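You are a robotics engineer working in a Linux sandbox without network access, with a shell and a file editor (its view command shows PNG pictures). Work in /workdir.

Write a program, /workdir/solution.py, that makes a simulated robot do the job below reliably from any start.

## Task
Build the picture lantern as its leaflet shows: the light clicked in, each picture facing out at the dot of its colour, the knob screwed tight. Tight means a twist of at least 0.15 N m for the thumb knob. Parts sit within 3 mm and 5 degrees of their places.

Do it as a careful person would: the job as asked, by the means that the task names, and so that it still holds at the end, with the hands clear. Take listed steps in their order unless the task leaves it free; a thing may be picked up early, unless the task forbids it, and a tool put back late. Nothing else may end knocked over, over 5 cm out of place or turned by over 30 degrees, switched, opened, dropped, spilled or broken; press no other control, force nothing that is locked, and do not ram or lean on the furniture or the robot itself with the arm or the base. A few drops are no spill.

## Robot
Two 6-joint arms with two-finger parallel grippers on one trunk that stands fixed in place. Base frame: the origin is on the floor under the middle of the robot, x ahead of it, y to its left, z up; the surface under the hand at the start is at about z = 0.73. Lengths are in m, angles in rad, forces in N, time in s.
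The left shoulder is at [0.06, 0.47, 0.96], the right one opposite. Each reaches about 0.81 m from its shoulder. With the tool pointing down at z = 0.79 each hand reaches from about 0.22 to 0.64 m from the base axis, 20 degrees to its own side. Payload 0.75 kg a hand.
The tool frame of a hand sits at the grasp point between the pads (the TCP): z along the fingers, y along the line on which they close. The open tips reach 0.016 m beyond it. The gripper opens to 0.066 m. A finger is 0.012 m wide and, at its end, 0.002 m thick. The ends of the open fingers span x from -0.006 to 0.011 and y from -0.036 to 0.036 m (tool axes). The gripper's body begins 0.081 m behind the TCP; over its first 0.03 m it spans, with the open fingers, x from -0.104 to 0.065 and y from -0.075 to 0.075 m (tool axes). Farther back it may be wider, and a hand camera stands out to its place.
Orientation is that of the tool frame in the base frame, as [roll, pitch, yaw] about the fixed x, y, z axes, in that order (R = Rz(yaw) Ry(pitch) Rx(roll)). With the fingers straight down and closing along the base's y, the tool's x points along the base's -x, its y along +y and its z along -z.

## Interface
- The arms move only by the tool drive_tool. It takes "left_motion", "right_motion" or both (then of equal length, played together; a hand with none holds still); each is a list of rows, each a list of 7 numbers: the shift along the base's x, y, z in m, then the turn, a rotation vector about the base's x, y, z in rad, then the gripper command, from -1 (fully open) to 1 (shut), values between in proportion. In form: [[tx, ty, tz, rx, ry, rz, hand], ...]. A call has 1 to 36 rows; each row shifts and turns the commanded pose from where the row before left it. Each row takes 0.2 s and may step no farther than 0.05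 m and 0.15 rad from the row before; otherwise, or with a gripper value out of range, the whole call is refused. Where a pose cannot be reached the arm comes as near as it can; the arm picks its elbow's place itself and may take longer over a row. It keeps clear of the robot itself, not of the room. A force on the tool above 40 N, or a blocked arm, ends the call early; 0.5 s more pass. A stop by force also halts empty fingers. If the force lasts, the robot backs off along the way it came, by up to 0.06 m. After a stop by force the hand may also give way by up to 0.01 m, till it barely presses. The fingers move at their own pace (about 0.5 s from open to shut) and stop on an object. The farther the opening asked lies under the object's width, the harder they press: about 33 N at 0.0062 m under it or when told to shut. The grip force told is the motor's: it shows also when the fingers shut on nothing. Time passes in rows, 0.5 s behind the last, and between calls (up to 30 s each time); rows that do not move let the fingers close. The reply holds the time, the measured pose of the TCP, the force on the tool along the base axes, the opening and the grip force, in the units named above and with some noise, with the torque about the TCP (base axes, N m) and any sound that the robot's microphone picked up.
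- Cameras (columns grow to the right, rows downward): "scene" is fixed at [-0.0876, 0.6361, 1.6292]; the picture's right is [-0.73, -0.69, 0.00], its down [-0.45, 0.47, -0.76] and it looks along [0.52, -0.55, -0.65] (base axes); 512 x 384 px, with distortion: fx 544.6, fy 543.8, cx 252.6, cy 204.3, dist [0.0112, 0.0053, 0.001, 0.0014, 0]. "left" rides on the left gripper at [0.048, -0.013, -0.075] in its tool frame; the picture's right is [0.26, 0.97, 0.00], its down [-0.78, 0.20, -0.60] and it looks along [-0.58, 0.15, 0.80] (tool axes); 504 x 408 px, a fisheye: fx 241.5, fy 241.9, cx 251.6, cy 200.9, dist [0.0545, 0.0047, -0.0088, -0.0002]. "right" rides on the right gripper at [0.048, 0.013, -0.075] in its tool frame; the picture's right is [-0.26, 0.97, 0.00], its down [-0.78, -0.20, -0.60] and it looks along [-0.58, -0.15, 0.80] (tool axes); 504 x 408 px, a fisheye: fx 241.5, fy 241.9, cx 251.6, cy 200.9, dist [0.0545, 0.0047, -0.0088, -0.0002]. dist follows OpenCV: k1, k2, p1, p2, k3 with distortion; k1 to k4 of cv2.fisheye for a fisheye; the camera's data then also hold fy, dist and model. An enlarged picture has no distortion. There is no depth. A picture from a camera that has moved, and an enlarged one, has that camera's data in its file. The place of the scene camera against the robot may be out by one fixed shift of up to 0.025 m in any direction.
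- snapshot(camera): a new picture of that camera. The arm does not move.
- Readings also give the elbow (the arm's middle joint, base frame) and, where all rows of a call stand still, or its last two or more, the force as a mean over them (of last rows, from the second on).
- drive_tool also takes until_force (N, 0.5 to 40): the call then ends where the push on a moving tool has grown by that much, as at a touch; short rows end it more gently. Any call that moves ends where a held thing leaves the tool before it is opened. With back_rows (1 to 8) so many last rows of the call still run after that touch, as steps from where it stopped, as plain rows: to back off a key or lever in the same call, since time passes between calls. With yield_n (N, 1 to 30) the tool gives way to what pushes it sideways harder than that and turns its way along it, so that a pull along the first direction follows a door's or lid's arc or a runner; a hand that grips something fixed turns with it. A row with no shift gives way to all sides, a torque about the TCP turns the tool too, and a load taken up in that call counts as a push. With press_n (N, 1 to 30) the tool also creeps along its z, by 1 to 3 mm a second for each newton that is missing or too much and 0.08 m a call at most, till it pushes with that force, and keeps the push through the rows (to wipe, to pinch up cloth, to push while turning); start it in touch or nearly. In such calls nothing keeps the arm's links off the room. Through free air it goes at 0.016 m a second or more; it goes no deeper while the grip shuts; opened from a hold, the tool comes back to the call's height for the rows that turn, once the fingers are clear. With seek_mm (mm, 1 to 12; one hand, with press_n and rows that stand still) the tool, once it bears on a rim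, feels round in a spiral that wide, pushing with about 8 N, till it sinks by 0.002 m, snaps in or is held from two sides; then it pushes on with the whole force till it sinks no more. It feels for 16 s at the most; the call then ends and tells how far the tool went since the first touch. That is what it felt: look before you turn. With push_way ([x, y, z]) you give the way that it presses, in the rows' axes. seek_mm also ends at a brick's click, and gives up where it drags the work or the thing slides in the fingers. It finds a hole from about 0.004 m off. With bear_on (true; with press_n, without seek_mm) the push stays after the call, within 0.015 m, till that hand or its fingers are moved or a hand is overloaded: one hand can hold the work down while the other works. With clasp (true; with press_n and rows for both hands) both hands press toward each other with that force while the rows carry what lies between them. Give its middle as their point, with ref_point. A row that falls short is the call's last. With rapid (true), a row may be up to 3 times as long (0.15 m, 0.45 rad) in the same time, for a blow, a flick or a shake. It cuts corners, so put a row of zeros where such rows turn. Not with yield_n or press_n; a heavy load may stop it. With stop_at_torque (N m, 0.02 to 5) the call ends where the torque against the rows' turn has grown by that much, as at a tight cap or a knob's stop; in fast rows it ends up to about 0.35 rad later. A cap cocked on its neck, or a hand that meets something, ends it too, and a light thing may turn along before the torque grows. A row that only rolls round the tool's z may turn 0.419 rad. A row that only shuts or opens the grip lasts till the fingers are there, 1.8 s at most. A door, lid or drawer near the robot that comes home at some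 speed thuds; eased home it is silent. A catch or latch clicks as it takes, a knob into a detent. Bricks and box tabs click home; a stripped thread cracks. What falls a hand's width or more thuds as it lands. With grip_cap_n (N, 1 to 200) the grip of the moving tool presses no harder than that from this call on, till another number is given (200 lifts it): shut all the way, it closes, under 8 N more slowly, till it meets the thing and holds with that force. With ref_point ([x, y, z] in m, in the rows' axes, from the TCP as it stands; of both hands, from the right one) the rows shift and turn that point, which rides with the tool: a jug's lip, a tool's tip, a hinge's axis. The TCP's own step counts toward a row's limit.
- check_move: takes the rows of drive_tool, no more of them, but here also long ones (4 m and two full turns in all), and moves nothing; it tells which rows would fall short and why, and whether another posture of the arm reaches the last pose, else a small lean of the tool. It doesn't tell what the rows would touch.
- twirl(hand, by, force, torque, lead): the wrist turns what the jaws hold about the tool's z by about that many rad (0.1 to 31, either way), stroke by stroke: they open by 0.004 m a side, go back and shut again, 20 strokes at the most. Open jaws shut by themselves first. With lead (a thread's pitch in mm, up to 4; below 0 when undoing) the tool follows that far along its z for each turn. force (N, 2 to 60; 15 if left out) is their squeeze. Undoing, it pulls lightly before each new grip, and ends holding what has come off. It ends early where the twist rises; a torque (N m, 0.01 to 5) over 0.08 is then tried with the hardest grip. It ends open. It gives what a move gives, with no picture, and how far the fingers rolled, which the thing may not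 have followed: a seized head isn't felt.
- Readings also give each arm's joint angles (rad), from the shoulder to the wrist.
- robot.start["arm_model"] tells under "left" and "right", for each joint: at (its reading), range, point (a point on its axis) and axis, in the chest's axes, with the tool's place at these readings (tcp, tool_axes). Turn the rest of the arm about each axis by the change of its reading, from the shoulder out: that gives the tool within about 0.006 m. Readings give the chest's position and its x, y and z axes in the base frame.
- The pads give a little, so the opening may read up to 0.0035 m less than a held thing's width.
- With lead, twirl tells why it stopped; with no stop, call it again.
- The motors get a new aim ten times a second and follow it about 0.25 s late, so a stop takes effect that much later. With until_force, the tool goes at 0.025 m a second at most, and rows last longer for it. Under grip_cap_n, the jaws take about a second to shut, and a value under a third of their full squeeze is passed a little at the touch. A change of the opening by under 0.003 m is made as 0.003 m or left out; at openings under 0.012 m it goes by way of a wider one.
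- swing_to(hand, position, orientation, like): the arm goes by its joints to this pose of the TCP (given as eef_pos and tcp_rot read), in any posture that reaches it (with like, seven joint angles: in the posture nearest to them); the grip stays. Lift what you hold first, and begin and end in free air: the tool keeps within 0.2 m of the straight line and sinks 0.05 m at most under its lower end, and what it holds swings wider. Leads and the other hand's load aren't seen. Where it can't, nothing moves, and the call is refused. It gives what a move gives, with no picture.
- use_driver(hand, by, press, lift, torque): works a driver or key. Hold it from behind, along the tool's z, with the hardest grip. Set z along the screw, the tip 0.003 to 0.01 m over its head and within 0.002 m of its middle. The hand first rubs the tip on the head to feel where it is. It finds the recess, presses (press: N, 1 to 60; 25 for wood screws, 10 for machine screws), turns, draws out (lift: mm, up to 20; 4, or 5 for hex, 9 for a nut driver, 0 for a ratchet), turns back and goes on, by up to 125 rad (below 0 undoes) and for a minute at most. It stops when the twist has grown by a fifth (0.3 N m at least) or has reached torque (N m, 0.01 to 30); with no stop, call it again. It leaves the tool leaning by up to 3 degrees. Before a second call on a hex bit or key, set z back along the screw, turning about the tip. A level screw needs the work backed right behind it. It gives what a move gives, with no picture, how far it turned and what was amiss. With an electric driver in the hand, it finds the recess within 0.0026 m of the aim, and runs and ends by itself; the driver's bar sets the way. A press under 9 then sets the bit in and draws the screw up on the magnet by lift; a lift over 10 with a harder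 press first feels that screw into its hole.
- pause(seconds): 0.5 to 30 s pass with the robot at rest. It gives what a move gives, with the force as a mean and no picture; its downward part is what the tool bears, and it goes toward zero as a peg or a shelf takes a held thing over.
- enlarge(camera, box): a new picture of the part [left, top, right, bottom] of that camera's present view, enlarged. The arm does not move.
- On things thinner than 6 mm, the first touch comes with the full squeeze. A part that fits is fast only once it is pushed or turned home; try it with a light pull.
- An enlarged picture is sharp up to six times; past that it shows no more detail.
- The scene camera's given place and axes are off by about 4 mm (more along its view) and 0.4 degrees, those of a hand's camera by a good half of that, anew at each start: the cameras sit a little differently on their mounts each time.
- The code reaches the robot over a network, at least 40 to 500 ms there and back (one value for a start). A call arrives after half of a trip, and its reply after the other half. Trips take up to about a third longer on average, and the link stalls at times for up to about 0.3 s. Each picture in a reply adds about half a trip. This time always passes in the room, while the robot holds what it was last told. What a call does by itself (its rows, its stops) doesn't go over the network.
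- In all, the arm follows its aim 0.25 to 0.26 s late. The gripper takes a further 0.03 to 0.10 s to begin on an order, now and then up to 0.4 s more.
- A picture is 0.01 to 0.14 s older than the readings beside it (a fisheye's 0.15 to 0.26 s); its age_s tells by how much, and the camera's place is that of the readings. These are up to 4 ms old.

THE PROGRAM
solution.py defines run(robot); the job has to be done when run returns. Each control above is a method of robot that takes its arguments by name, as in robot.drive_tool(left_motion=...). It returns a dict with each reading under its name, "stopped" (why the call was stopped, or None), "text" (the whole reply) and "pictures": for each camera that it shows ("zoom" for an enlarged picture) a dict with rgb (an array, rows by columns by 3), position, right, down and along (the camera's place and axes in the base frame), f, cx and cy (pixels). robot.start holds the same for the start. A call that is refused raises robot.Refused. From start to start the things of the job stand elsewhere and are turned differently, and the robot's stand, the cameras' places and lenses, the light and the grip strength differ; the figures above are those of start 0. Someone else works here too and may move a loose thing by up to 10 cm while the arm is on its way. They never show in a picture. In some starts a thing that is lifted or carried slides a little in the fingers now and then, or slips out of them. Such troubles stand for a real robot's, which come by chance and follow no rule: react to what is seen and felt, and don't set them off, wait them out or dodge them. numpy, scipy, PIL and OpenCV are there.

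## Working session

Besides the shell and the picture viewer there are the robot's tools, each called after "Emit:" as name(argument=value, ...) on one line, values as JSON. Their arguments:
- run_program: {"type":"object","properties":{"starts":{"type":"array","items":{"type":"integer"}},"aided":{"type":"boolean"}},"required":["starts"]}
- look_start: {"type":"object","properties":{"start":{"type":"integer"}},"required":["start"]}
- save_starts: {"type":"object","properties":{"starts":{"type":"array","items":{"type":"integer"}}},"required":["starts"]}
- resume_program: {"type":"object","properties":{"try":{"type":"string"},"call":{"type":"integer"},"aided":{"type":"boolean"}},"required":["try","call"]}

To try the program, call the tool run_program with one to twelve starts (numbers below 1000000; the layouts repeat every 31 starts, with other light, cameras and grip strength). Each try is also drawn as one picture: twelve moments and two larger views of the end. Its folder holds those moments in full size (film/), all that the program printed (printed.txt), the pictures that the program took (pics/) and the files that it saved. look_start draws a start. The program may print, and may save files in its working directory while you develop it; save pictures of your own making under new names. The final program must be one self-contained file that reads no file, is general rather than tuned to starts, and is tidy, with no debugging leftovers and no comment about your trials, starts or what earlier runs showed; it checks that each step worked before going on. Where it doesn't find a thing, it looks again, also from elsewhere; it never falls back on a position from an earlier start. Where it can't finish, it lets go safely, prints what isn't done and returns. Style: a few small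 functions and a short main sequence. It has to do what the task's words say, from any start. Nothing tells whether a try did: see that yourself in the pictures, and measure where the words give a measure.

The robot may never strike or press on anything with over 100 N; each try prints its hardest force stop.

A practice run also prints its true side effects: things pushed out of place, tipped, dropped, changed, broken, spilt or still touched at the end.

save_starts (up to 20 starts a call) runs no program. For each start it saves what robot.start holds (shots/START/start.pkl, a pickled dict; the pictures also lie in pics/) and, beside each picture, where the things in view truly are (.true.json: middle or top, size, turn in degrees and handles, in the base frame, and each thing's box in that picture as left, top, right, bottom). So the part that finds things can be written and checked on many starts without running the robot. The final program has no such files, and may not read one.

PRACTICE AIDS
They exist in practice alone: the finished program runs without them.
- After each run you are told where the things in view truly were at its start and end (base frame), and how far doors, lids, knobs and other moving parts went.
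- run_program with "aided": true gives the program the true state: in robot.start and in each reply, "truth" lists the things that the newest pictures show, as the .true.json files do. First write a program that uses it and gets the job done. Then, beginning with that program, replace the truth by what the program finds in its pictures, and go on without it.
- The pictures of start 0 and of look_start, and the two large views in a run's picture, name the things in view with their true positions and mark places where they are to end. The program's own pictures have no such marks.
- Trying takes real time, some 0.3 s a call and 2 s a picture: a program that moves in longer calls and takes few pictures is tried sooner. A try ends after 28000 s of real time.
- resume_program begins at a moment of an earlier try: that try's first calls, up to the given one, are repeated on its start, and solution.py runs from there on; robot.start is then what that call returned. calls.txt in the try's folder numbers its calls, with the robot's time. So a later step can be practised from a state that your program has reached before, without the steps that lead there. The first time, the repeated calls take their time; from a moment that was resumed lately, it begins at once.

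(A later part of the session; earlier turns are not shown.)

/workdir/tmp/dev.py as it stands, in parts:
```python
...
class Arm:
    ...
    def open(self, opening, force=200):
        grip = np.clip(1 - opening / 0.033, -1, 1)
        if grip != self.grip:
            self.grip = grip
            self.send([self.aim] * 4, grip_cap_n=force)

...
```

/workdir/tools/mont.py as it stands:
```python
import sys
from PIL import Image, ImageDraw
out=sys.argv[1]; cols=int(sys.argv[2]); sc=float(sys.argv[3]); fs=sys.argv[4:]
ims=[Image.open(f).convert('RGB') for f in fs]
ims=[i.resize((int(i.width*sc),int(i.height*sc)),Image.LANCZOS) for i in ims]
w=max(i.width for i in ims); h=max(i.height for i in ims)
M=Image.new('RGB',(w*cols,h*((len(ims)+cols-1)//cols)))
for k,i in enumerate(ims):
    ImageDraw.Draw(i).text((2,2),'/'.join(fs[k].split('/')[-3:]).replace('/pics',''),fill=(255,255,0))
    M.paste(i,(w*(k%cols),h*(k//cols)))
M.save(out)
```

Emit:
run_program(starts=[124,125,126,127,128,129,130,131,132,133,134,138])

```text
start 124: the program ran to its end; ended at 2339 s after 1485 calls; force stops 0; side effects: none; picture: runs/060_start124/film.png
truly, at the start (base frame, m): lantern base middle [0.574, -0.013, 0.743], turned 24.0 degrees; corner post middle [0.54, 0.325, 0.79], turned -90.0 degrees; corner post middle [0.54, 0.265, 0.79], turned -90.0 degrees; corner post middle [0.54, 0.205, 0.79], turned -90.0 degrees; corner post middle [0.54, 0.145, 0.79], turned -90.0 degrees; blue picture panel middle [0.683, 0.295, 0.779], turned -90.0 degrees; orange picture panel middle [0.61, 0.295, 0.779], turned -90.0 degrees; green picture panel middle [0.61, 0.175, 0.779], turned -90.0 degrees; purple picture panel middle [0.683, 0.175, 0.779], turned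 -90.0 degrees; light globe middle [0.467, -0.161, 0.751], turned 161.0 degrees; ceiling plate middle [0.65, -0.22, 0.772], turned -90.0 degrees; lantern roof middle [0.683, -0.416, 0.764], turned 143.0 degrees; light module middle [0.54, -0.385, 0.752], turned 180.0 degrees; thumb knob middle [0.48, -0.259, 0.739], turned -82.0 degrees; lantern roof board middle [0.61, -0.295, 0.738], turned -90.0 degrees
truly, at the end (base frame, m): lantern base middle [0.293, 0.021, 0.743], turned 24.0 degrees; corner post middle [0.354, -0.003, 0.799], turned -156.0 degrees; corner post middle [0.269, -0.039, 0.799], turned -156.0 degrees; corner post middle [0.233, 0.046, 0.799], turned -156.0 degrees; corner post middle [0.317, 0.082, 0.799], turned -157.0 degrees; blue picture panel middle [0.311, -0.021, 0.8], turned 22.0 degrees; orange picture panel middle [0.335, 0.04, 0.8], turned 113.0 degrees; green picture panel middle [0.275, 0.064, 0.8], turned -157.0 degrees; purple picture panel middle [0.251, 0.004, 0.8], turned -67.0 degrees; light globe middle [0.293, 0.021, 0.791], turned -172.0 degrees; ceiling plate middle [0.293, 0.021, 0.871], turned -67.0 degrees; lantern roof middle [0.293, 0.021, 0.871], turned -157.0 degrees; light module middle [0.293, 0.021, 0.76], turned -117.0 degrees; thumb knob middle [0.293, 0.021, 0.898], turned -18.0 degrees; lantern wall board middle [0.593, 0.255, 0.738], turned -99.0 degrees; lantern roof board middle [0.61, -0.295, 0.738], turned -90.0 degrees
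the lantern is built

start 125: the program ran to its end; ended at 1730 s after 1222 calls; force stops 0; side effects: none; picture: runs/060_start125/film.png
truly, at the start (base frame, m): lantern base middle [0.571, 0.11, 0.743], turned -93.0 degrees; corner post middle [0.49, 0.425, 0.79], turned -90.0 degrees; corner post middle [0.49, 0.365, 0.79], turned -90.0 degrees; corner post middle [0.49, 0.305, 0.79], turned -90.0 degrees; corner post middle [0.49, 0.245, 0.79], turned -90.0 degrees; blue picture panel middle [0.633, 0.395, 0.779], turned -90.0 degrees; orange picture panel middle [0.56, 0.395, 0.779], turned -90.0 degrees; green picture panel middle [0.56, 0.275, 0.779], turned -90.0 degrees; purple picture panel middle [0.633, 0.275, 0.779], turned -90.0 degrees; light globe middle [0.416, -0.163, 0.751], turned 178.0 degrees; ceiling plate middle [0.602, -0.134, 0.772], turned -90.0 degrees; lantern roof middle [0.653, -0.344, 0.764], turned -56.0 degrees; light module middle [0.493, -0.3, 0.752], turned -180.0 degrees; thumb knob middle [0.457, 0.048, 0.739], turned 165.0 degrees; lantern roof board middle [0.562, -0.21, 0.738], turned -90.0 degrees; lantern wall board middle [0.56, 0.335, 0.738], turned -90.0 degrees
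truly, at the end (base frame, m): lantern base middle [0.302, 0.028, 0.743], turned -93.0 degrees; corner post middle [0.345, -0.021, 0.799], turned 177.0 degrees; corner post middle [0.254, -0.016, 0.799], turned 177.0 degrees; corner post middle [0.259, 0.076, 0.799], turned 177.0 degrees; corner post middle [0.351, 0.071, 0.799], turned 177.0 degrees; blue picture panel middle [0.256, 0.031, 0.8], turned -93.0 degrees; orange picture panel middle [0.3, -0.018, 0.8], turned -3.0 degrees; green picture panel middle [0.348, 0.025, 0.8], turned 87.0 degrees; purple picture panel middle [0.305, 0.074, 0.8], turned 177.0 degrees; light globe middle [0.301, 0.028, 0.791], turned -154.0 degrees; ceiling plate middle [0.302, 0.028, 0.871], turned -3.0 degrees; lantern roof middle [0.302, 0.028, 0.871], turned -6.0 degrees; light module middle [0.302, 0.028, 0.761], turned -128.0 degrees; thumb knob middle [0.302, 0.028, 0.897], turned -116.0 degrees; lantern wall board middle [0.539, 0.338, 0.738], turned -89.0 degrees; yellow t-shirt middle [0.434, -0.678, 0.768], its own corners (two of the hem, then the upper outer ends) [[0.418, -0.698, 0.735], [0.427, -0.647, 0.736], [0.398, -0.594, 0.735], [0.485, -0.724, 0.735]], the middle of its top edge [0.43, -0.652, 0.804], 18% lying open
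the lantern is built

start 126: the program ran to its end; ended at 1851 s after 1270 calls; force stops 0; side effects: none; picture: runs/060_start126/film.png
truly, at the start (base frame, m): lantern base middle [0.504, 0.027, 0.743], turned 151.0 degrees; corner post middle [0.49, 0.375, 0.79], turned -90.0 degrees; corner post middle [0.49, 0.315, 0.79], turned -90.0 degrees; corner post middle [0.49, 0.255, 0.79], turned -90.0 degrees; corner post middle [0.49, 0.195, 0.79], turned -90.0 degrees; blue picture panel middle [0.633, 0.345, 0.779], turned -90.0 degrees; orange picture panel middle [0.56, 0.345, 0.779], turned -90.0 degrees; green picture panel middle [0.56, 0.225, 0.779], turned -90.0 degrees; purple picture panel middle [0.633, 0.225, 0.779], turned -90.0 degrees; light globe middle [0.429, -0.156, 0.751], turned -13.0 degrees; ceiling plate middle [0.6, -0.17, 0.772], turned -90.0 degrees; lantern roof middle [0.678, -0.329, 0.763], turned -54.0 degrees; light module middle [0.489, -0.414, 0.747], turned -72.0 degrees; thumb knob middle [0.432, -0.236, 0.739], turned -173.0 degrees; lantern roof board middle [0.56, -0.245, 0.738], turned -90.0 degrees
truly, at the end (base frame, m): lantern base middle [0.294, 0.03, 0.743], turned 151.0 degrees; corner post middle [0.357, 0.048, 0.799], turned -120.0 degrees; corner post middle [0.311, -0.032, 0.799], turned -119.0 degrees; corner post middle [0.231, 0.013, 0.799], turned -119.0 degrees; corner post middle [0.277, 0.093, 0.799], turned -119.0 degrees; blue picture panel middle [0.317, 0.07, 0.8], turned 150.0 degrees; orange picture panel middle [0.254, 0.053, 0.8], turned -120.0 degrees; green picture panel middle [0.271, -0.009, 0.8], turned -30.0 degrees; purple picture panel middle [0.334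, 0.007, 0.8], turned 60.0 degrees; light globe middle [0.294, 0.031, 0.791], turned 2.0 degrees; ceiling plate middle [0.294, 0.03, 0.871], turned -30.0 degrees; lantern roof middle [0.294, 0.03, 0.871], turned -33.0 degrees; light module middle [0.294, 0.03, 0.76], turned -19.0 degrees; thumb knob middle [0.294, 0.03, 0.897], turned -27.0 degrees; lantern wall board middle [0.547, 0.301, 0.738], turned -96.0 degrees; lantern roof board middle [0.558, -0.244, 0.738], turned -90.0 degrees
trouble: the knob isn't where it was
the lantern is built

start 127: the program ran to its end; ended at 2012 s after 1269 calls; force stops 0; side effects: none; picture: runs/060_start127/film.png
truly, at the start (base frame, m): lantern base middle [0.598, 0.068, 0.743], turned -23.0 degrees; corner post middle [0.49, 0.425, 0.79], turned -90.0 degrees; corner post middle [0.49, 0.365, 0.79], turned -90.0 degrees; corner post middle [0.49, 0.305, 0.79], turned -90.0 degrees; corner post middle [0.49, 0.245, 0.79], turned -90.0 degrees; blue picture panel middle [0.633, 0.395, 0.779], turned -90.0 degrees; orange picture panel middle [0.56, 0.395, 0.779], turned -90.0 degrees; green picture panel middle [0.56, 0.275, 0.779], turned -90.0 degrees; purple picture panel middle [0.633, 0.275, 0.779], turned -90.0 degrees; light globe middle [0.464, -0.182, 0.768], turned -175.0 degrees; ceiling plate middle [0.6, -0.12, 0.772], turned -90.0 degrees; lantern roof middle [0.661, -0.288, 0.764], turned 103.0 degrees; light module middle [0.49, -0.285, 0.752], turned 180.0 degrees; thumb knob middle [0.433, -0.083, 0.739], turned -29.0 degrees; lantern roof board middle [0.56, -0.195, 0.738], turned -90.0 degrees; lantern wall board middle [0.56, 0.335, 0.738], turned -90.0 degrees
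truly, at the end (base frame, m): lantern base middle [0.285, 0.03, 0.743], turned -24.0 degrees; corner post middle [0.346, 0.054, 0.799], turned -113.0 degrees; corner post middle [0.309, -0.031, 0.799], turned -113.0 degrees; corner post middle [0.224, 0.006, 0.799], turned 156.0 degrees; corner post middle [0.261, 0.09, 0.799], turned -114.0 degrees; blue picture panel middle [0.266, -0.013, 0.8], turned -23.0 degrees; orange picture panel middle [0.328, 0.012, 0.8], turned 67.0 degrees; green picture panel middle [0.304, 0.072, 0.8], turned 157.0 degrees; purple picture panel middle [0.243, 0.048, 0.8], turned -113.0 degrees; light globe middle [0.285, 0.03, 0.791], turned -148.0 degrees; ceiling plate middle [0.285, 0.03, 0.871], turned -23.0 degrees; lantern roof middle [0.285, 0.03, 0.871], turned 154.0 degrees; light module middle [0.285, 0.03, 0.76], turned -133.0 degrees; thumb knob middle [0.285, 0.03, 0.897], turned 33.0 degrees; lantern wall board middle [0.539, 0.336, 0.738], turned -88.0 degrees; yellow t-shirt middle [0.434, -0.678, 0.768], its own corners (two of the hem, then the upper outer ends) [[0.418, -0.698, 0.735], [0.427, -0.647, 0.736], [0.398, -0.594, 0.735], [0.485, -0.724, 0.735]], the middle of its top edge [0.43, -0.652, 0.804], 18% lying open
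the lantern is built

start 128: the program ran to its end; ended at 2080 s after 1317 calls; force stops 0; side effects: none; picture: runs/060_start128/film.png
truly, at the start (base frame, m): lantern base middle [0.52, 0.032, 0.743], turned 4.0 degrees; corner post middle [0.484, 0.367, 0.79], turned -88.0 degrees; corner post middle [0.486, 0.307, 0.79], turned -88.0 degrees; corner post middle [0.489, 0.247, 0.79], turned -88.0 degrees; corner post middle [0.491, 0.187, 0.79], turned -88.0 degrees; blue picture panel middle [0.628, 0.342, 0.779], turned -88.0 degrees; orange picture panel middle [0.555, 0.34, 0.779], turned -88.0 degrees; green picture panel middle [0.56, 0.22, 0.779], turned -88.0 degrees; purple picture panel middle [0.632, 0.223, 0.779], turned -88.0 degrees; light globe middle [0.32, -0.051, 0.75], turned 73.0 degrees; ceiling plate middle [0.594, -0.161, 0.772], turned -89.0 degrees; lantern roof middle [0.646, -0.368, 0.764], turned -104.0 degrees; light module middle [0.449, -0.414, 0.747], turned 171.0 degrees; thumb knob middle [0.494, -0.181, 0.756], turned -123.0 degrees; lantern roof board middle [0.556, -0.237, 0.738], turned -89.0 degrees
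truly, at the end (base frame, m): lantern base middle [0.292, 0.035, 0.743], turned 6.0 degrees; corner post middle [0.342, -0.007, 0.799], turned -174.0 degrees; corner post middle [0.25, -0.016, 0.799], turned -174.0 degrees; corner post middle [0.242, 0.076, 0.799], turned -174.0 degrees; corner post middle [0.333, 0.085, 0.799], turned -175.0 degrees; blue picture panel middle [0.296, -0.011, 0.8], turned 5.0 degrees; orange picture panel middle [0.337, 0.039, 0.8], turned 95.0 degrees; green picture panel middle [0.288, 0.08, 0.8], turned -175.0 degrees; purple picture panel middle [0.246, 0.03, 0.8], turned -85.0 degrees; light globe middle [0.292, 0.035, 0.791], turned -117.0 degrees; ceiling plate middle [0.291, 0.035, 0.871], turned 5.0 degrees; lantern roof middle [0.292, 0.034, 0.871], turned 3.0 degrees; light module middle [0.292, 0.035, 0.76], turned -145.0 degrees; thumb knob middle [0.291, 0.035, 0.897], turned 37.0 degrees; lantern wall board middle [0.547, 0.3, 0.738], turned -95.0 degrees; lantern roof board middle [0.556, -0.237, 0.738], turned -89.0 degrees
the lantern is built

start 129: the program ran to its end; ended at 1989 s after 1179 calls; force stops 0; side effects: none; picture: runs/060_start129/film.png
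truly, at the start (base frame, m): lantern base middle [0.551, 0.058, 0.743], turned 81.0 degrees; corner post middle [0.49, 0.375, 0.79], turned -90.0 degrees; corner post middle [0.49, 0.315, 0.79], turned -90.0 degrees; corner post middle [0.49, 0.255, 0.79], turned -90.0 degrees; corner post middle [0.49, 0.195, 0.79], turned -90.0 degrees; blue picture panel middle [0.633, 0.345, 0.779], turned -90.0 degrees; orange picture panel middle [0.56, 0.345, 0.779], turned -90.0 degrees; green picture panel middle [0.56, 0.225, 0.779], turned -90.0 degrees; purple picture panel middle [0.633, 0.225, 0.779], turned -90.0 degrees; light globe middle [0.313, -0.232, 0.75], turned -69.0 degrees; ceiling plate middle [0.6, -0.17, 0.772], turned -90.0 degrees; lantern roof middle [0.605, -0.406, 0.761], turned -78.0 degrees; light module middle [0.49, -0.335, 0.752], turned 180.0 degrees; thumb knob middle [0.422, -0.117, 0.739], turned -47.0 degrees; lantern roof board middle [0.56, -0.245, 0.738], turned -90.0 degrees; lantern wall board middle [0.56, 0.285, 0.738], turned -90.0 degrees
truly, at the end (base frame, m): lantern base middle [0.285, 0.023, 0.743], turned 81.0 degrees; corner post middle [0.323, -0.03, 0.799], turned 171.0 degrees; corner post middle [0.232, -0.015, 0.799], turned 171.0 degrees; corner post middle [0.247, 0.076, 0.799], turned 171.0 degrees; corner post middle [0.338, 0.06, 0.799], turned 171.0 degrees; blue picture panel middle [0.33, 0.015, 0.8], turned 80.0 degrees; orange picture panel middle [0.293, 0.068, 0.8], turned 170.0 degrees; green picture panel middle [0.24, 0.031, 0.8], turned -100.0 degrees; purple picture panel middle [0.277, -0.022, 0.8], turned -10.0 degrees; light globe middle [0.285, 0.023, 0.791], turned -6.0 degrees; ceiling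 plate middle [0.285, 0.022, 0.871], turned -10.0 degrees; lantern roof middle [0.285, 0.023, 0.871], turned -12.0 degrees; light module middle [0.285, 0.023, 0.761], turned -140.0 degrees; thumb knob middle [0.285, 0.022, 0.897], turned -8.0 degrees; lantern wall board middle [0.545, 0.305, 0.738], turned -96.0 degrees; lantern roof board middle [0.56, -0.245, 0.738], turned -90.0 degrees
the lantern is built

start 130: the program ran to its end; ended at 2226 s after 1335 calls; force stops 0; side effects: none; picture: runs/060_start130/film.png
truly, at the start (base frame, m): lantern base middle [0.49, 0.024, 0.743], turned -64.0 degrees; corner post middle [0.49, 0.375, 0.79], turned -90.0 degrees; corner post middle [0.49, 0.315, 0.79], turned -90.0 degrees; corner post middle [0.49, 0.255, 0.79], turned -90.0 degrees; corner post middle [0.49, 0.195, 0.79], turned -90.0 degrees; blue picture panel middle [0.633, 0.345, 0.779], turned -90.0 degrees; orange picture panel middle [0.56, 0.345, 0.779], turned -90.0 degrees; green picture panel middle [0.56, 0.225, 0.779], turned -90.0 degrees; purple picture panel middle [0.633, 0.225, 0.779], turned -90.0 degrees; light globe middle [0.423, -0.257, 0.751], turned -148.0 degrees; ceiling plate middle [0.618, -0.174, 0.772], turned -107.0 degrees; lantern roof middle [0.643, -0.406, 0.761], turned -97.0 degrees; light module middle [0.49, -0.335, 0.752], turned 180.0 degrees; thumb knob middle [0.429, -0.172, 0.739], turned 7.0 degrees; lantern roof board middle [0.56, -0.245, 0.738], turned -90.0 degrees
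truly, at the end (base frame, m): lantern base middle [0.287, 0.032, 0.743], turned -63.0 degrees; corner post middle [0.349, 0.012, 0.799], turned -153.0 degrees; corner post middle [0.267, -0.03, 0.799], turned -152.0 degrees; corner post middle [0.225, 0.052, 0.799], turned -153.0 degrees; corner post middle [0.307, 0.094, 0.799], turned -153.0 degrees; blue picture panel middle [0.245, 0.012, 0.8], turned -63.0 degrees; orange picture panel middle [0.309, -0.009, 0.8], turned 27.0 degrees; green picture panel middle [0.328, 0.053, 0.8], turned 117.0 degrees; purple picture panel middle [0.266, 0.073, 0.8], turned -153.0 degrees; light globe middle [0.287, 0.032, 0.791], turned -100.0 degrees; ceiling plate middle [0.287, 0.032, 0.871], turned -62.0 degrees; lantern roof middle [0.287, 0.032, 0.871], turned -65.0 degrees; light module middle [0.287, 0.032, 0.76], turned -124.0 degrees; thumb knob middle [0.287, 0.032, 0.897], turned 56.0 degrees; lantern wall board middle [0.549, 0.305, 0.738], turned -96.0 degrees; lantern roof board middle [0.56, -0.245, 0.738], turned -90.0 degrees
the lantern is built

start 131: the program ran to its end; ended at 2023 s after 1443 calls; force stops 0; side effects: none; picture: runs/060_start131/film.png
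truly, at the start (base frame, m): lantern base middle [0.595, 0.115, 0.743], turned -99.0 degrees; corner post middle [0.49, 0.475, 0.79], turned -90.0 degrees; corner post middle [0.49, 0.415, 0.79], turned -90.0 degrees; corner post middle [0.49, 0.355, 0.79], turned -90.0 degrees; corner post middle [0.49, 0.295, 0.79], turned -90.0 degrees; blue picture panel middle [0.633, 0.445, 0.779], turned -90.0 degrees; orange picture panel middle [0.56, 0.445, 0.779], turned -90.0 degrees; green picture panel middle [0.56, 0.325, 0.779], turned -90.0 degrees; purple picture panel middle [0.633, 0.325, 0.779], turned -90.0 degrees; light globe middle [0.439, 0.034, 0.751], turned -63.0 degrees; ceiling plate middle [0.6, -0.07, 0.772], turned -90.0 degrees; lantern roof middle [0.625, -0.298, 0.763], turned -153.0 degrees; light module middle [0.49, -0.235, 0.752], turned 180.0 degrees; thumb knob middle [0.432, -0.076, 0.739], turned -167.0 degrees; lantern wall board middle [0.56, 0.385, 0.738], turned -90.0 degrees; lantern roof board middle [0.56, -0.145, 0.738], turned -90.0 degrees
truly, at the end (base frame, m): lantern base middle [0.295, 0.041, 0.743], turned -98.0 degrees; corner post middle [0.347, 0.08, 0.799], turned -98.0 degrees; corner post middle [0.334, -0.011, 0.799], turned 173.0 degrees; corner post middle [0.243, 0.002, 0.799], turned 172.0 degrees; corner post middle [0.256, 0.093, 0.799], turned 172.0 degrees; blue picture panel middle [0.25, 0.048, 0.8], turned -99.0 degrees; orange picture panel middle [0.288, -0.005, 0.8], turned -8.0 degrees; green picture panel middle [0.341, 0.035, 0.8], turned 81.0 degrees; purple picture panel middle [0.302, 0.086, 0.8], turned 172.0 degrees; light globe middle [0.296, 0.041, 0.792], turned -111.0 degrees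; ceiling plate middle [0.295, 0.041, 0.871], turned -9.0 degrees; lantern roof middle [0.295, 0.041, 0.871], turned -100.0 degrees; light module middle [0.295, 0.041, 0.761], turned -130.0 degrees; thumb knob middle [0.295, 0.041, 0.897], turned 94.0 degrees; yellow t-shirt middle [0.434, -0.628, 0.768], its own corners (two of the hem, then the upper outer ends) [[0.418, -0.648, 0.735], [0.427, -0.597, 0.736], [0.398, -0.544, 0.735], [0.485, -0.674, 0.735]], the middle of its top edge [0.43, -0.602, 0.804], 18% lying open; press basket middle [0.43, -0.62, 0.757], turned -90.0 degrees
trouble: the light doesn't sit right
trouble: the panel doesn't sit right
the lantern is built

start 132: the program ran to its end; ended at 2244 s after 1389 calls; force stops 0; side effects: none; picture: runs/060_start132/film.png
truly, at the start (base frame, m): lantern base middle [0.534, 0.051, 0.743], turned -19.0 degrees; corner post middle [0.49, 0.375, 0.79], turned -90.0 degrees; corner post middle [0.49, 0.315, 0.79], turned -90.0 degrees; corner post middle [0.49, 0.255, 0.79], turned -90.0 degrees; corner post middle [0.49, 0.195, 0.79], turned -90.0 degrees; blue picture panel middle [0.633, 0.345, 0.779], turned -90.0 degrees; orange picture panel middle [0.56, 0.345, 0.779], turned -90.0 degrees; green picture panel middle [0.56, 0.225, 0.779], turned -90.0 degrees; purple picture panel middle [0.633, 0.225, 0.779], turned -90.0 degrees; light globe middle [0.415, -0.083, 0.751], turned 59.0 degrees; ceiling plate middle [0.561, -0.196, 0.772], turned 87.0 degrees; lantern roof middle [0.662, -0.401, 0.762], turned -30.0 degrees; light module middle [0.49, -0.335, 0.752], turned 180.0 degrees; thumb knob middle [0.434, -0.174, 0.746], turned 79.0 degrees; lantern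 wall board middle [0.56, 0.285, 0.738], turned -90.0 degrees; lantern roof board middle [0.56, -0.245, 0.738], turned -90.0 degrees
truly, at the end (base frame, m): lantern base middle [0.291, 0.029, 0.743], turned -17.0 degrees; corner post middle [0.348, 0.059, 0.799], turned -107.0 degrees; corner post middle [0.321, -0.028, 0.799], turned -107.0 degrees; corner post middle [0.233, -0.001, 0.799], turned 163.0 degrees; corner post middle [0.261, 0.087, 0.799], turned 163.0 degrees; blue picture panel middle [0.277, -0.015, 0.8], turned -17.0 degrees; orange picture panel middle [0.335, 0.016, 0.8], turned 72.0 degrees; green picture panel middle [0.304, 0.073, 0.8], turned 163.0 degrees; purple picture panel middle [0.247, 0.042, 0.8], turned -108.0 degrees; light globe middle [0.291, 0.029, 0.791], turned 103.0 degrees; ceiling plate middle [0.291, 0.029, 0.871], turned 163.0 degrees; lantern roof middle [0.29, 0.029, 0.871], turned 70.0 degrees; light module middle [0.291, 0.029, 0.761], turned -119.0 degrees; thumb knob middle [0.291, 0.029, 0.897], turned -13.0 degrees; lantern wall board middle [0.543, 0.305, 0.738], turned -97.0 degrees; lantern roof board middle [0.56, -0.245, 0.738], turned -90.0 degrees
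the lantern is built

start 133: the program ran to its end; ended at 2065 s after 1437 calls; force stops 0; side effects: none; picture: runs/060_start133/film.png
truly, at the start (base frame, m): lantern base middle [0.567, -0.052, 0.743], turned 91.0 degrees; corner post middle [0.49, 0.275, 0.79], turned -90.0 degrees; corner post middle [0.49, 0.215, 0.79], turned -90.0 degrees; corner post middle [0.49, 0.155, 0.79], turned -90.0 degrees; corner post middle [0.49, 0.095, 0.79], turned -90.0 degrees; blue picture panel middle [0.633, 0.245, 0.779], turned -90.0 degrees; orange picture panel middle [0.56, 0.245, 0.779], turned -90.0 degrees; green picture panel middle [0.56, 0.125, 0.779], turned -90.0 degrees; purple picture panel middle [0.633, 0.125, 0.779], turned -90.0 degrees; light globe middle [0.421, -0.265, 0.751], turned 49.0 degrees; ceiling plate middle [0.617, -0.275, 0.772], turned 145.0 degrees; lantern roof middle [0.653, -0.473, 0.764], turned 9.0 degrees; light module middle [0.494, -0.453, 0.752], turned -178.0 degrees; thumb knob middle [0.448, -0.106, 0.739], turned -26.0 degrees; lantern roof board middle [0.561, -0.361, 0.738], turned -88.0 degrees
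truly, at the end (base frame, m): lantern base middle [0.289, 0.022, 0.743], turned 90.0 degrees; corner post middle [0.334, -0.024, 0.799], turned 179.0 degrees; corner post middle [0.242, -0.023, 0.799], turned 180.0 degrees; corner post middle [0.243, 0.069, 0.799], turned 180.0 degrees; corner post middle [0.335, 0.068, 0.799], turned 179.0 degrees; blue picture panel middle [0.335, 0.022, 0.8], turned 89.0 degrees; orange picture panel middle [0.29, 0.068, 0.8], turned 179.0 degrees; green picture panel middle [0.243, 0.023, 0.8], turned -91.0 degrees; purple picture panel middle [0.288, -0.024, 0.8], turned 0.0 degrees; light globe middle [0.289, 0.022, 0.791], turned 81.0 degrees; ceiling plate middle [0.289, 0.022, 0.871], turned 180.0 degrees; lantern roof middle [0.289, 0.022, 0.871], turned 87.0 degrees; light module middle [0.289, 0.022, 0.76], turned -125.0 degrees; thumb knob middle [0.289, 0.022, 0.898], turned 24.0 degrees; lantern roof board middle [0.561, -0.361, 0.738], turned -88.0 degrees; lantern wall board middle [0.559, 0.209, 0.738], turned -99.0 degrees
the lantern is built

start 134: the program ran to its end; ended at 1775 s after 1158 calls; force stops 0; side effects: none; picture: runs/060_start134/film.png
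truly, at the start (base frame, m): lantern base middle [0.593, 0.096, 0.743], turned -97.0 degrees; corner post middle [0.54, 0.425, 0.79], turned -90.0 degrees; corner post middle [0.54, 0.365, 0.79], turned -90.0 degrees; corner post middle [0.54, 0.305, 0.79], turned -90.0 degrees; corner post middle [0.54, 0.245, 0.79], turned -90.0 degrees; blue picture panel middle [0.683, 0.395, 0.779], turned -90.0 degrees; orange picture panel middle [0.61, 0.395, 0.779], turned -90.0 degrees; green picture panel middle [0.61, 0.275, 0.779], turned -90.0 degrees; purple picture panel middle [0.683, 0.275, 0.779], turned -90.0 degrees; light globe middle [0.553, -0.192, 0.768], turned 101.0 degrees; ceiling plate middle [0.65, -0.12, 0.772], turned -90.0 degrees; lantern roof middle [0.73, -0.309, 0.762], turned 17.0 degrees; light module middle [0.517, -0.362, 0.747], turned -55.0 degrees; thumb knob middle [0.52, -0.129, 0.756], turned -88.0 degrees; lantern roof board middle [0.61, -0.195, 0.738], turned -90.0 degrees
truly, at the end (base frame, m): lantern base middle [0.296, 0.037, 0.743], turned -96.0 degrees; corner post middle [0.347, 0.077, 0.799], turned 174.0 degrees; corner post middle [0.336, -0.014, 0.799], turned 173.0 degrees; corner post middle [0.245, -0.004, 0.799], turned 174.0 degrees; corner post middle [0.255, 0.088, 0.799], turned 174.0 degrees; blue picture panel middle [0.25, 0.042, 0.8], turned -96.0 degrees; orange picture panel middle [0.29, -0.009, 0.8], turned -7.0 degrees; purple picture panel middle [0.301, 0.083, 0.8], turned 174.0 degrees; ceiling plate middle [0.295, 0.036, 0.871], turned -96.0 degrees; lantern roof middle [0.295, 0.036, 0.871], turned -9.0 degrees; thumb knob middle [0.295, 0.036, 0.897], turned 88.0 degrees; lantern wall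 board middle [0.588, 0.338, 0.738], turned -87.0 degrees; yellow t-shirt middle [0.484, -0.678, 0.768], its own corners (two of the hem, then the upper outer ends) [[0.468, -0.698, 0.735], [0.477, -0.647, 0.736], [0.448, -0.594, 0.735], [0.535, -0.724, 0.735]], the middle of its top edge [0.48, -0.652, 0.804], 18% lying open; press basket middle [0.48, -0.67, 0.757], turned -90.0 degrees
trouble: the globe isn't where it was
the lantern is built

start 138: the program ran to its end; ended at 2508 s after 1442 calls; force stops 0; side effects: none; picture: runs/060_start138/film.png
truly, at the start (base frame, m): lantern base middle [0.598, 0.037, 0.743], turned 159.0 degrees; corner post middle [0.49, 0.375, 0.79], turned -90.0 degrees; corner post middle [0.49, 0.315, 0.79], turned -90.0 degrees; corner post middle [0.49, 0.255, 0.79], turned -90.0 degrees; corner post middle [0.49, 0.195, 0.79], turned -90.0 degrees; blue picture panel middle [0.632, 0.345, 0.779], turned -90.0 degrees; orange picture panel middle [0.56, 0.345, 0.779], turned -90.0 degrees; green picture panel middle [0.56, 0.225, 0.779], turned -90.0 degrees; purple picture panel middle [0.632, 0.225, 0.779], turned -90.0 degrees; light globe middle [0.439, -0.037, 0.751], turned -116.0 degrees; ceiling plate middle [0.626, -0.167, 0.772], turned -6.0 degrees; lantern roof middle [0.638, -0.375, 0.764], turned 8.0 degrees; light module middle [0.511, -0.415, 0.747], turned 82.0 degrees; thumb knob middle [0.41, -0.119, 0.739], turned -89.0 degrees; lantern roof board middle [0.561, -0.233, 0.738], turned -92.0 degrees
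truly, at the end (base frame, m): lantern base middle [0.297, 0.031, 0.743], turned 161.0 degrees; corner post middle [0.356, 0.059, 0.799], turned -109.0 degrees; corner post middle [0.326, -0.028, 0.799], turned -109.0 degrees; corner post middle [0.239, 0.002, 0.799], turned 161.0 degrees; corner post middle [0.269, 0.089, 0.799], turned -109.0 degrees; blue picture panel middle [0.313, 0.074, 0.8], turned 161.0 degrees; orange picture panel middle [0.254, 0.046, 0.8], turned -109.0 degrees; green picture panel middle [0.282, -0.013, 0.8], turned -19.0 degrees; purple picture panel middle [0.341, 0.015, 0.8], turned 71.0 degrees; light globe middle [0.298, 0.03, 0.791], turned -140.0 degrees; ceiling plate middle [0.298, 0.03, 0.871], turned 71.0 degrees; lantern roof middle [0.298, 0.03, 0.871], turned 68.0 degrees; light module middle [0.298, 0.03, 0.761], turned 149.0 degrees; thumb knob middle [0.298, 0.03, 0.897], turned -54.0 degrees; lantern wall board middle [0.547, 0.305, 0.738], turned -96.0 degrees; lantern roof board middle [0.561, -0.233, 0.738], turned -92.0 degrees
trouble: the fingers missed the base
trouble: the fingers missed the base
the lantern is built
```

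```bash
cd /workdir && md5sum solution.py tmp/final_v3.py && ls runs/060_start134 runs/060_start134/film 2>&1 | head -30; cat src/h_zknob.py
```

```text
4ea5ed22940cf8cf815c1dcdb1f93b07  solution.py
4ea5ed22940cf8cf815c1dcdb1f93b07  tmp/final_v3.py
runs/060_start134:
calls.txt
film
film.png
pics
printed.txt
solution.py

runs/060_start134/film:
00_0s.png
01_53s.png
02_98s.png
03_165s.png
04_270s.png
05_429s.png
06_602s.png
07_822s.png
08_1011s.png
09_1248s.png
10_1459s.png
11_1775s.png


# ---------------------------------------------------------------- screwing the knob

ROOF_TOP, STROKE = 0.034, 2.6
TIGHT, AMPLE = 0.2, 0.27


def start_knob(bench, knob, roof):
    """Set the knob on the stud and give it a first turn."""
    arm, place = fetch(bench, knob, seat_pose("knob"), 0)
    mouth = bring(bench, arm, place)
    enter(bench, arm, place, mouth)
    observe(bench, arm, knob, mouth)
    miss = offset(bench, knob, place)
    log("on stud", miss * 1e3)  # DEV
    if miss[2] + norm(miss[:2]) > depth(knob):
        raise Failure("the knob misses the stud")
    knob.attach(roof)
    arm.held = None
    arm.roll(STROKE - arm.q[5], knob.middle)
    let_go(arm, "knob")


def attend(bench, knob, roof):
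    """Bring the nearer hand over the knob, and the other to where it can watch."""
    arm = bench.worker = bench.nearer(bench.base.middle)
    grip = knob_grip(arm, knob)
    post_watcher(bench, bench.partner(arm), knob.middle, alike("knob", grip, 12))
    arm.open(0.066)
    bench.travel(arm, raised(grip, 0.04))
    bench.mismatch = np.eye(4)
    observe(bench, arm, roof, knob.middle)


def gauge(bench, knob, roof):
    """How much of the roof shows under the knob's rim, and how far the roof is twisted on the base."""
    arm, base = bench.worker, Thing("base", bench.base.pose)
    refit(bench, arm, roof, 0.006, turns=np.outer((0.1, -0.1, -0.2), Z))
    view = bench.partner(arm).picture(np.r_[knob.corners, base.corners])
    view.pose, view.blockers = bench.mismatch @ view.pose, view.blockers + [arm.hand]
    others = [thing for thing in bench.things if thing is not bench.base]
    fit([view], [roof], {view: (0.004, 0.01)}, (20, 20, 12, 6, 3, 2), others)
    fit([view], [base], {base: (0.004, 0.04)}, (20, 20, 12, 6, 3, 2), others)
    sides = bearing(carry(inv(roof.pose), view.pose[:3, 3])) + np.r_[-0.8:-0.35:4j, 0.35:0.8:4j]
    rim = (0.0136 * spin(Z, sides) @ X)[:, None] + np.outer(ROOF_TOP + np.arange(-1, 11, 0.1) * MM, Z)
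    gap = (np.median((tints(view, carry(roof.pose, rim))[..., 1] < 0.3).sum(1)) * 0.1 - 1) * MM
    knob.local, miss = pose((ROOF_TOP + max(gap, 0)) * Z), between(likest("roof", base.pose @ seat_pose("roof"), roof.pose), roof.pose)
    note_fit("gauge", [view], [roof, knob, base], others, "gap", gap * 1e3, "miss", miss * 1e3, told(arm))  # DEV
    if gap > 0.0098:
        knob.attach(None)
        raise Failure("the knob isn't on the stud")
    if miss[2] > 0.0035 or norm(miss[3:5]) > 0.045:
        roof.attach(None)
        raise Failure("the lantern's top has come off the posts")
    return gap, miss[5]


def knob_grip(arm, knob):
    """The tool pose, rolled as the hand is now, that has the middle of the pads on the knob's rim."""
    facing = likest("knob", knob.pose, arm.pose @ turned(np.pi * X))
    return facing @ pose(0.007 * Z, rot(np.pi * X) @ rot(-PADS[0] / (TOOL + PADS[2]) * Y)) @ pose(-PADS)


def back_off(bench, knob, roof, roll):
    """Let the knob go, roll the hand back over it and look."""
    arm = bench.worker
    arm.open(0.066)
    arm.settle(raised(knob_grip(arm, knob), 0.032), 0.006)
    arm.roll(roll - arm.q[5], arm.pads)
    return gauge(bench, knob, roof)


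def clasp(arm, knob, force, lowest):
    """Take the knob by its rim, so that the fingertips stay clear of the roof."""
    grip = knob_grip(arm, knob)
    for _ in range(6):
        arm.open(0.066)
        arm.settle(raised(grip, 0.004), 0.002, arm.pads)
        arm.settle(grip, 0.001, arm.pads)
        arm.relax()
        arm.open(0, force)
        arm.relax()
        at = carry(inv(knob.pose), arm.pads)
        log("clasp", at * 1e3, arm.width * 1e3)  # DEV
        if holds(arm, "knob") and lowest < at[2] < 0.0105 and norm(at[:2]) < 0.003:
            return
    raise Failure("can't get a good grip on the knob")


def twiddle(arm, knob):
    """Turn the knob in a grip too light to strain the lantern, but only till the hand strays or starts to lift it."""
    clasp(arm, knob, 6, 0.0055)
    track = [arm.pads]
    with contextlib.suppress(Failure):
        while arm.q[5] < STROKE - 0.1 and len(track) < 14:
            arm.roll(min(0.43, STROKE - arm.q[5]), arm.pads)
            track.append(arm.pads)
            if arm.pads[2] > np.min(track, 0)[2] + 0.001 or norm(arm.pads - track[0]) > 0.004:
                break
    log("twiddle", arm.q[5], ((np.array(track) - track[0])[:, 2] * 1e3).round(1), (arm.pads - track[0])[:2] * 1e3, arm.twist)  # DEV


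def stroke(bench, knob, roof):
    """Turn the knob as far as the wrist goes; tells whether it may have got down to the roof by that."""
    arm, last = bench.worker, back_off(bench, knob, roof, -STROKE)[0] < 0.0013
    for _ in range(1 if last else 6):
        if arm.q[5] < STROKE - 1:
            twiddle(arm, knob)
    return last


def nudge(arm):
    """Roll the hand a little further; returns the torque that it takes."""
    arm.roll(0.035, arm.pads)
    return arm.twist


def wring(arm, knob, idle):
    """Bear down on the knob, which steadies the lantern, and turn it in small steps till the grip gives.

    Returns the greatest torque beyond that of the idle wrist, and whether the knob runs free."""
    twists, most = [0, 0], 0
    clasp(arm, knob, 200, 0.0065)
    arm.press(arm.pads, 7)
    for count in range(30):
        twists.append(nudge(arm) - idle)
        most, height = max(most, np.mean(twists[-3:])), carry(inv(knob.pose), arm.pads)[2]
        if most > AMPLE or height < 0.0015 or count > 8 and np.mean(twists[-4:]) < 0.055:
            break
    log("tight ", "idle", idle, (np.array(twists) * 100).round(), carry(inv(knob.pose), arm.pads) * 1e3)  # DEV
    arm.relax()
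    return most, most < 0.1 and height > 0.0035


def tighten(bench, knob, roof):
    """Turn the knob in the hardest grip, taking it anew where the fingers have slid off; tells whether it got tight."""
    arm = bench.worker
    back_off(bench, knob, roof, -1.5)
    idle = np.mean([nudge(arm) for _ in range(5)])
    for _ in range(6):
        torque, free = wring(arm, knob, idle)
        if free or back_off(bench, knob, roof, min(arm.q[5], 1.5))[0] > 0.001:
            return False
        if torque > TIGHT:
            return True
    return False


def straighten(bench, knob, roof):
    """Turn back, in a light grip, what the lantern's top has been twisted by."""
    arm = bench.worker
    for _ in range(4):
        twist = back_off(bench, knob, roof, 0)[1]
        if abs(twist) < 0.06:
            return
        clasp(arm, knob, 6, 0.003)
        arm.roll(twist + 0.02, arm.pads, 0.03)
    raise Failure("the roof stays twisted")


def reseat(bench, knob, roof):
    """Lift the lantern's top by the knob, and set it on the posts anew."""
    if roof.carrier is None:
        attend(bench, knob, roof)
        clasp(bench.worker, knob, 15, 0.0045)
        roof.attach(bench.worker)
        bench.worker.held = roof
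        bench.worker.slide(raised(bench.worker.pose, 0.02), 0.005)
    things, bench.things = bench.things, [thing for thing in bench.things if thing.kind not in ("plate", "knob")]
    try:
        seat(bench, bench.worker, roof.seat, 0.0025)
    finally:
        bench.things = things
```

View /workdir/runs/060_start134/film.png

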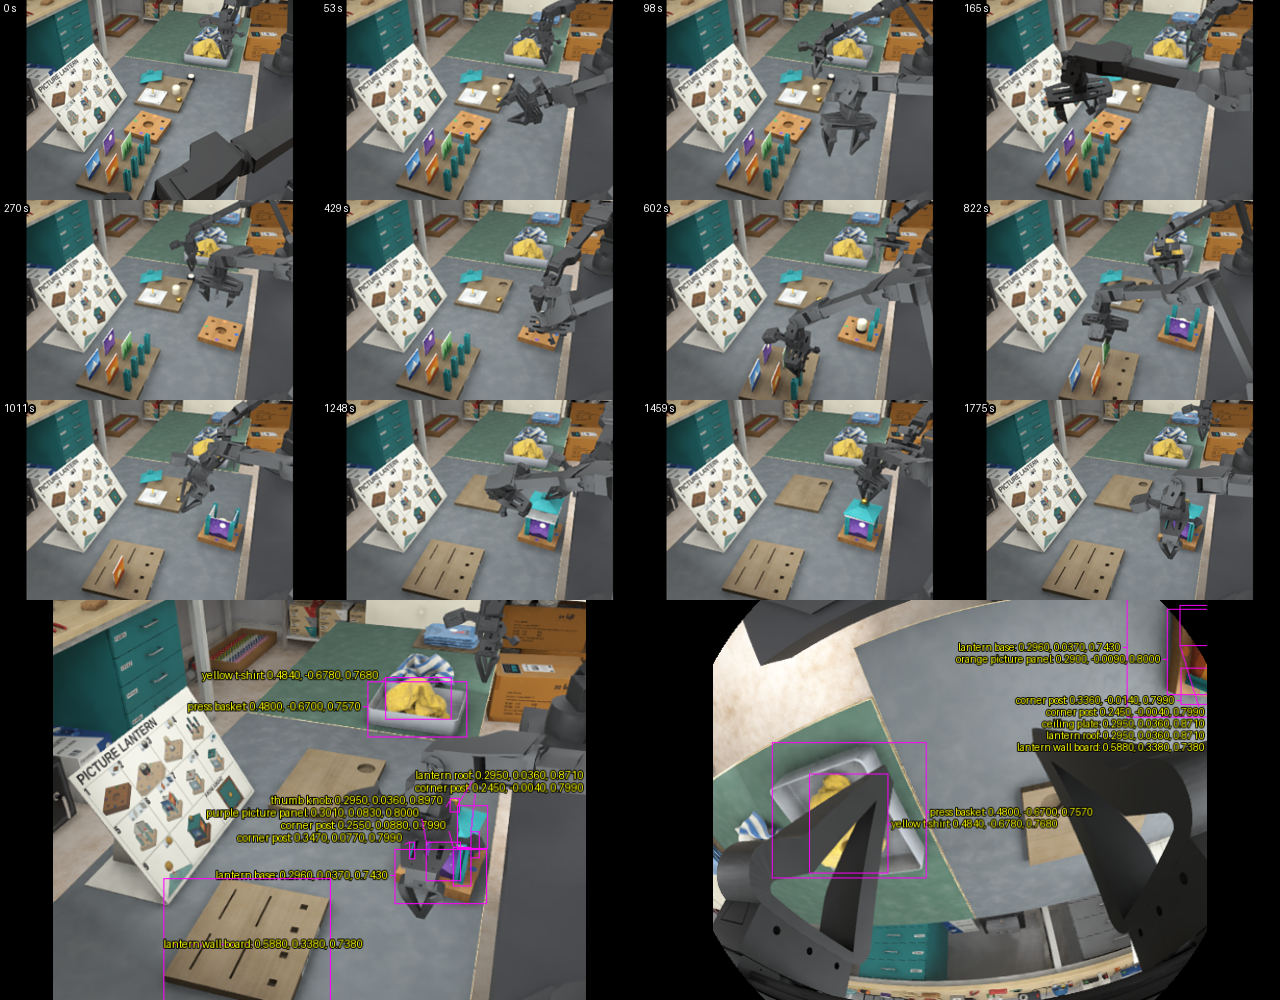

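```bash
cd /workdir && for s in 124 133 134; do ls runs/060_start$s/pics | grep png | tail -4 | tr '\n' ' '; ls runs/060_start$s/pics | grep -c png; done; tail -5 runs/060_start124/calls.txt | cut -c1-200; python3 tools/mont.py tmp/m.png 4 0.7 $(for s in 124 133 134; do ls runs/060_start$s/pics/*.png | tail -4; done)
```

```text
987_zoom.png 988_zoom.png 995_zoom.png 996_zoom.png 326
988_zoom.png 992_zoom.png 993_zoom.png 997_zoom.png 313
960_zoom.png 961_zoom.png 992_zoom.png 993_zoom.png 296
1481 2327.9 s enlarge
1482 2332.4 s drive_tool
1483 2334.0 s drive_tool
1484 2337.6 s drive_tool
1485 2339.2 s drive_tool
```

View /workdir/tmp/m.png

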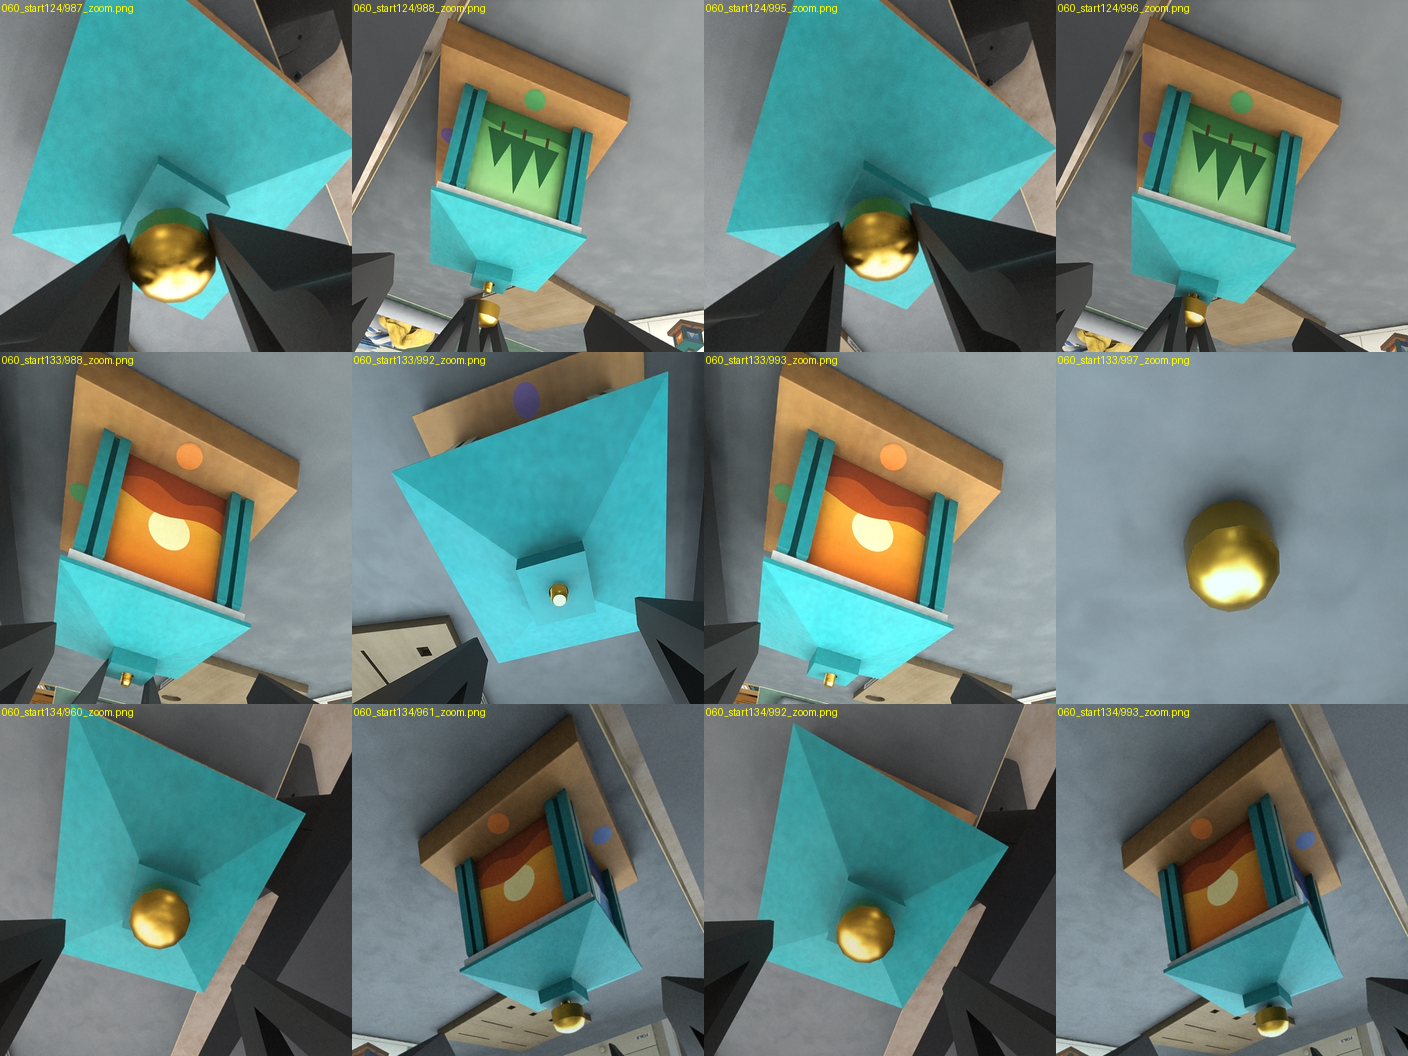

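```bash
cd /workdir && last(){ ls runs/060_start$1/pics/*.png | sort -V | tail -$2; }; python3 - <<'EOF'
import glob,os,cv2,numpy as np
from PIL import Image
P=lambda s:sorted(glob.glob('/workdir/runs/060_start%d/pics/*.png'%s),key=lambda f:int(os.path.basename(f).split('_')[0]))
T={int(l.split()[0]):float(l.split()[1]) for l in open('/workdir/runs/060_start134/calls.txt') if l.split()[0].isdigit()}
g=[]
for f in P(134):
    n=int(os.path.basename(f).split('_')[0])
    if 860<T.get(n,0)<1250:
        h=cv2.cvtColor(cv2.imread(f),cv2.COLOR_BGR2HSV); g.append((((h[...,0]>40)&(h[...,0]<68)&(h[...,1]>70)).mean(),n,T[n],f))
g=[x for x in g if x[0]>.01]; print([(n,round(t),round(a,2)) for a,n,t,f in g])
pick=[g[i][3] for i in np.linspace(0,len(g)-1,6).astype(int)]
open('/workdir/tmp/list','w').write(' '.join(P(124)[-2:]+P(133)[-2:]+P(134)[-2:]+pick))
EOF
python3 tools/mont.py tmp/m.png 4 0.7 $(cat tmp/list)
```

```text
[]Traceback (most recent call last):
  File "<stdin>", line 11, in <module>
IndexError: list index out of range
cat: tmp/list: No such file or directory
Traceback (most recent call last):
  File "/workdir/tools/mont.py", line 6, in <module>
    w=max(i.width for i in ims); h=max(i.height for i in ims)
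ValueError: max() iterable argument is empty
```

View /workdir/tmp/m.png

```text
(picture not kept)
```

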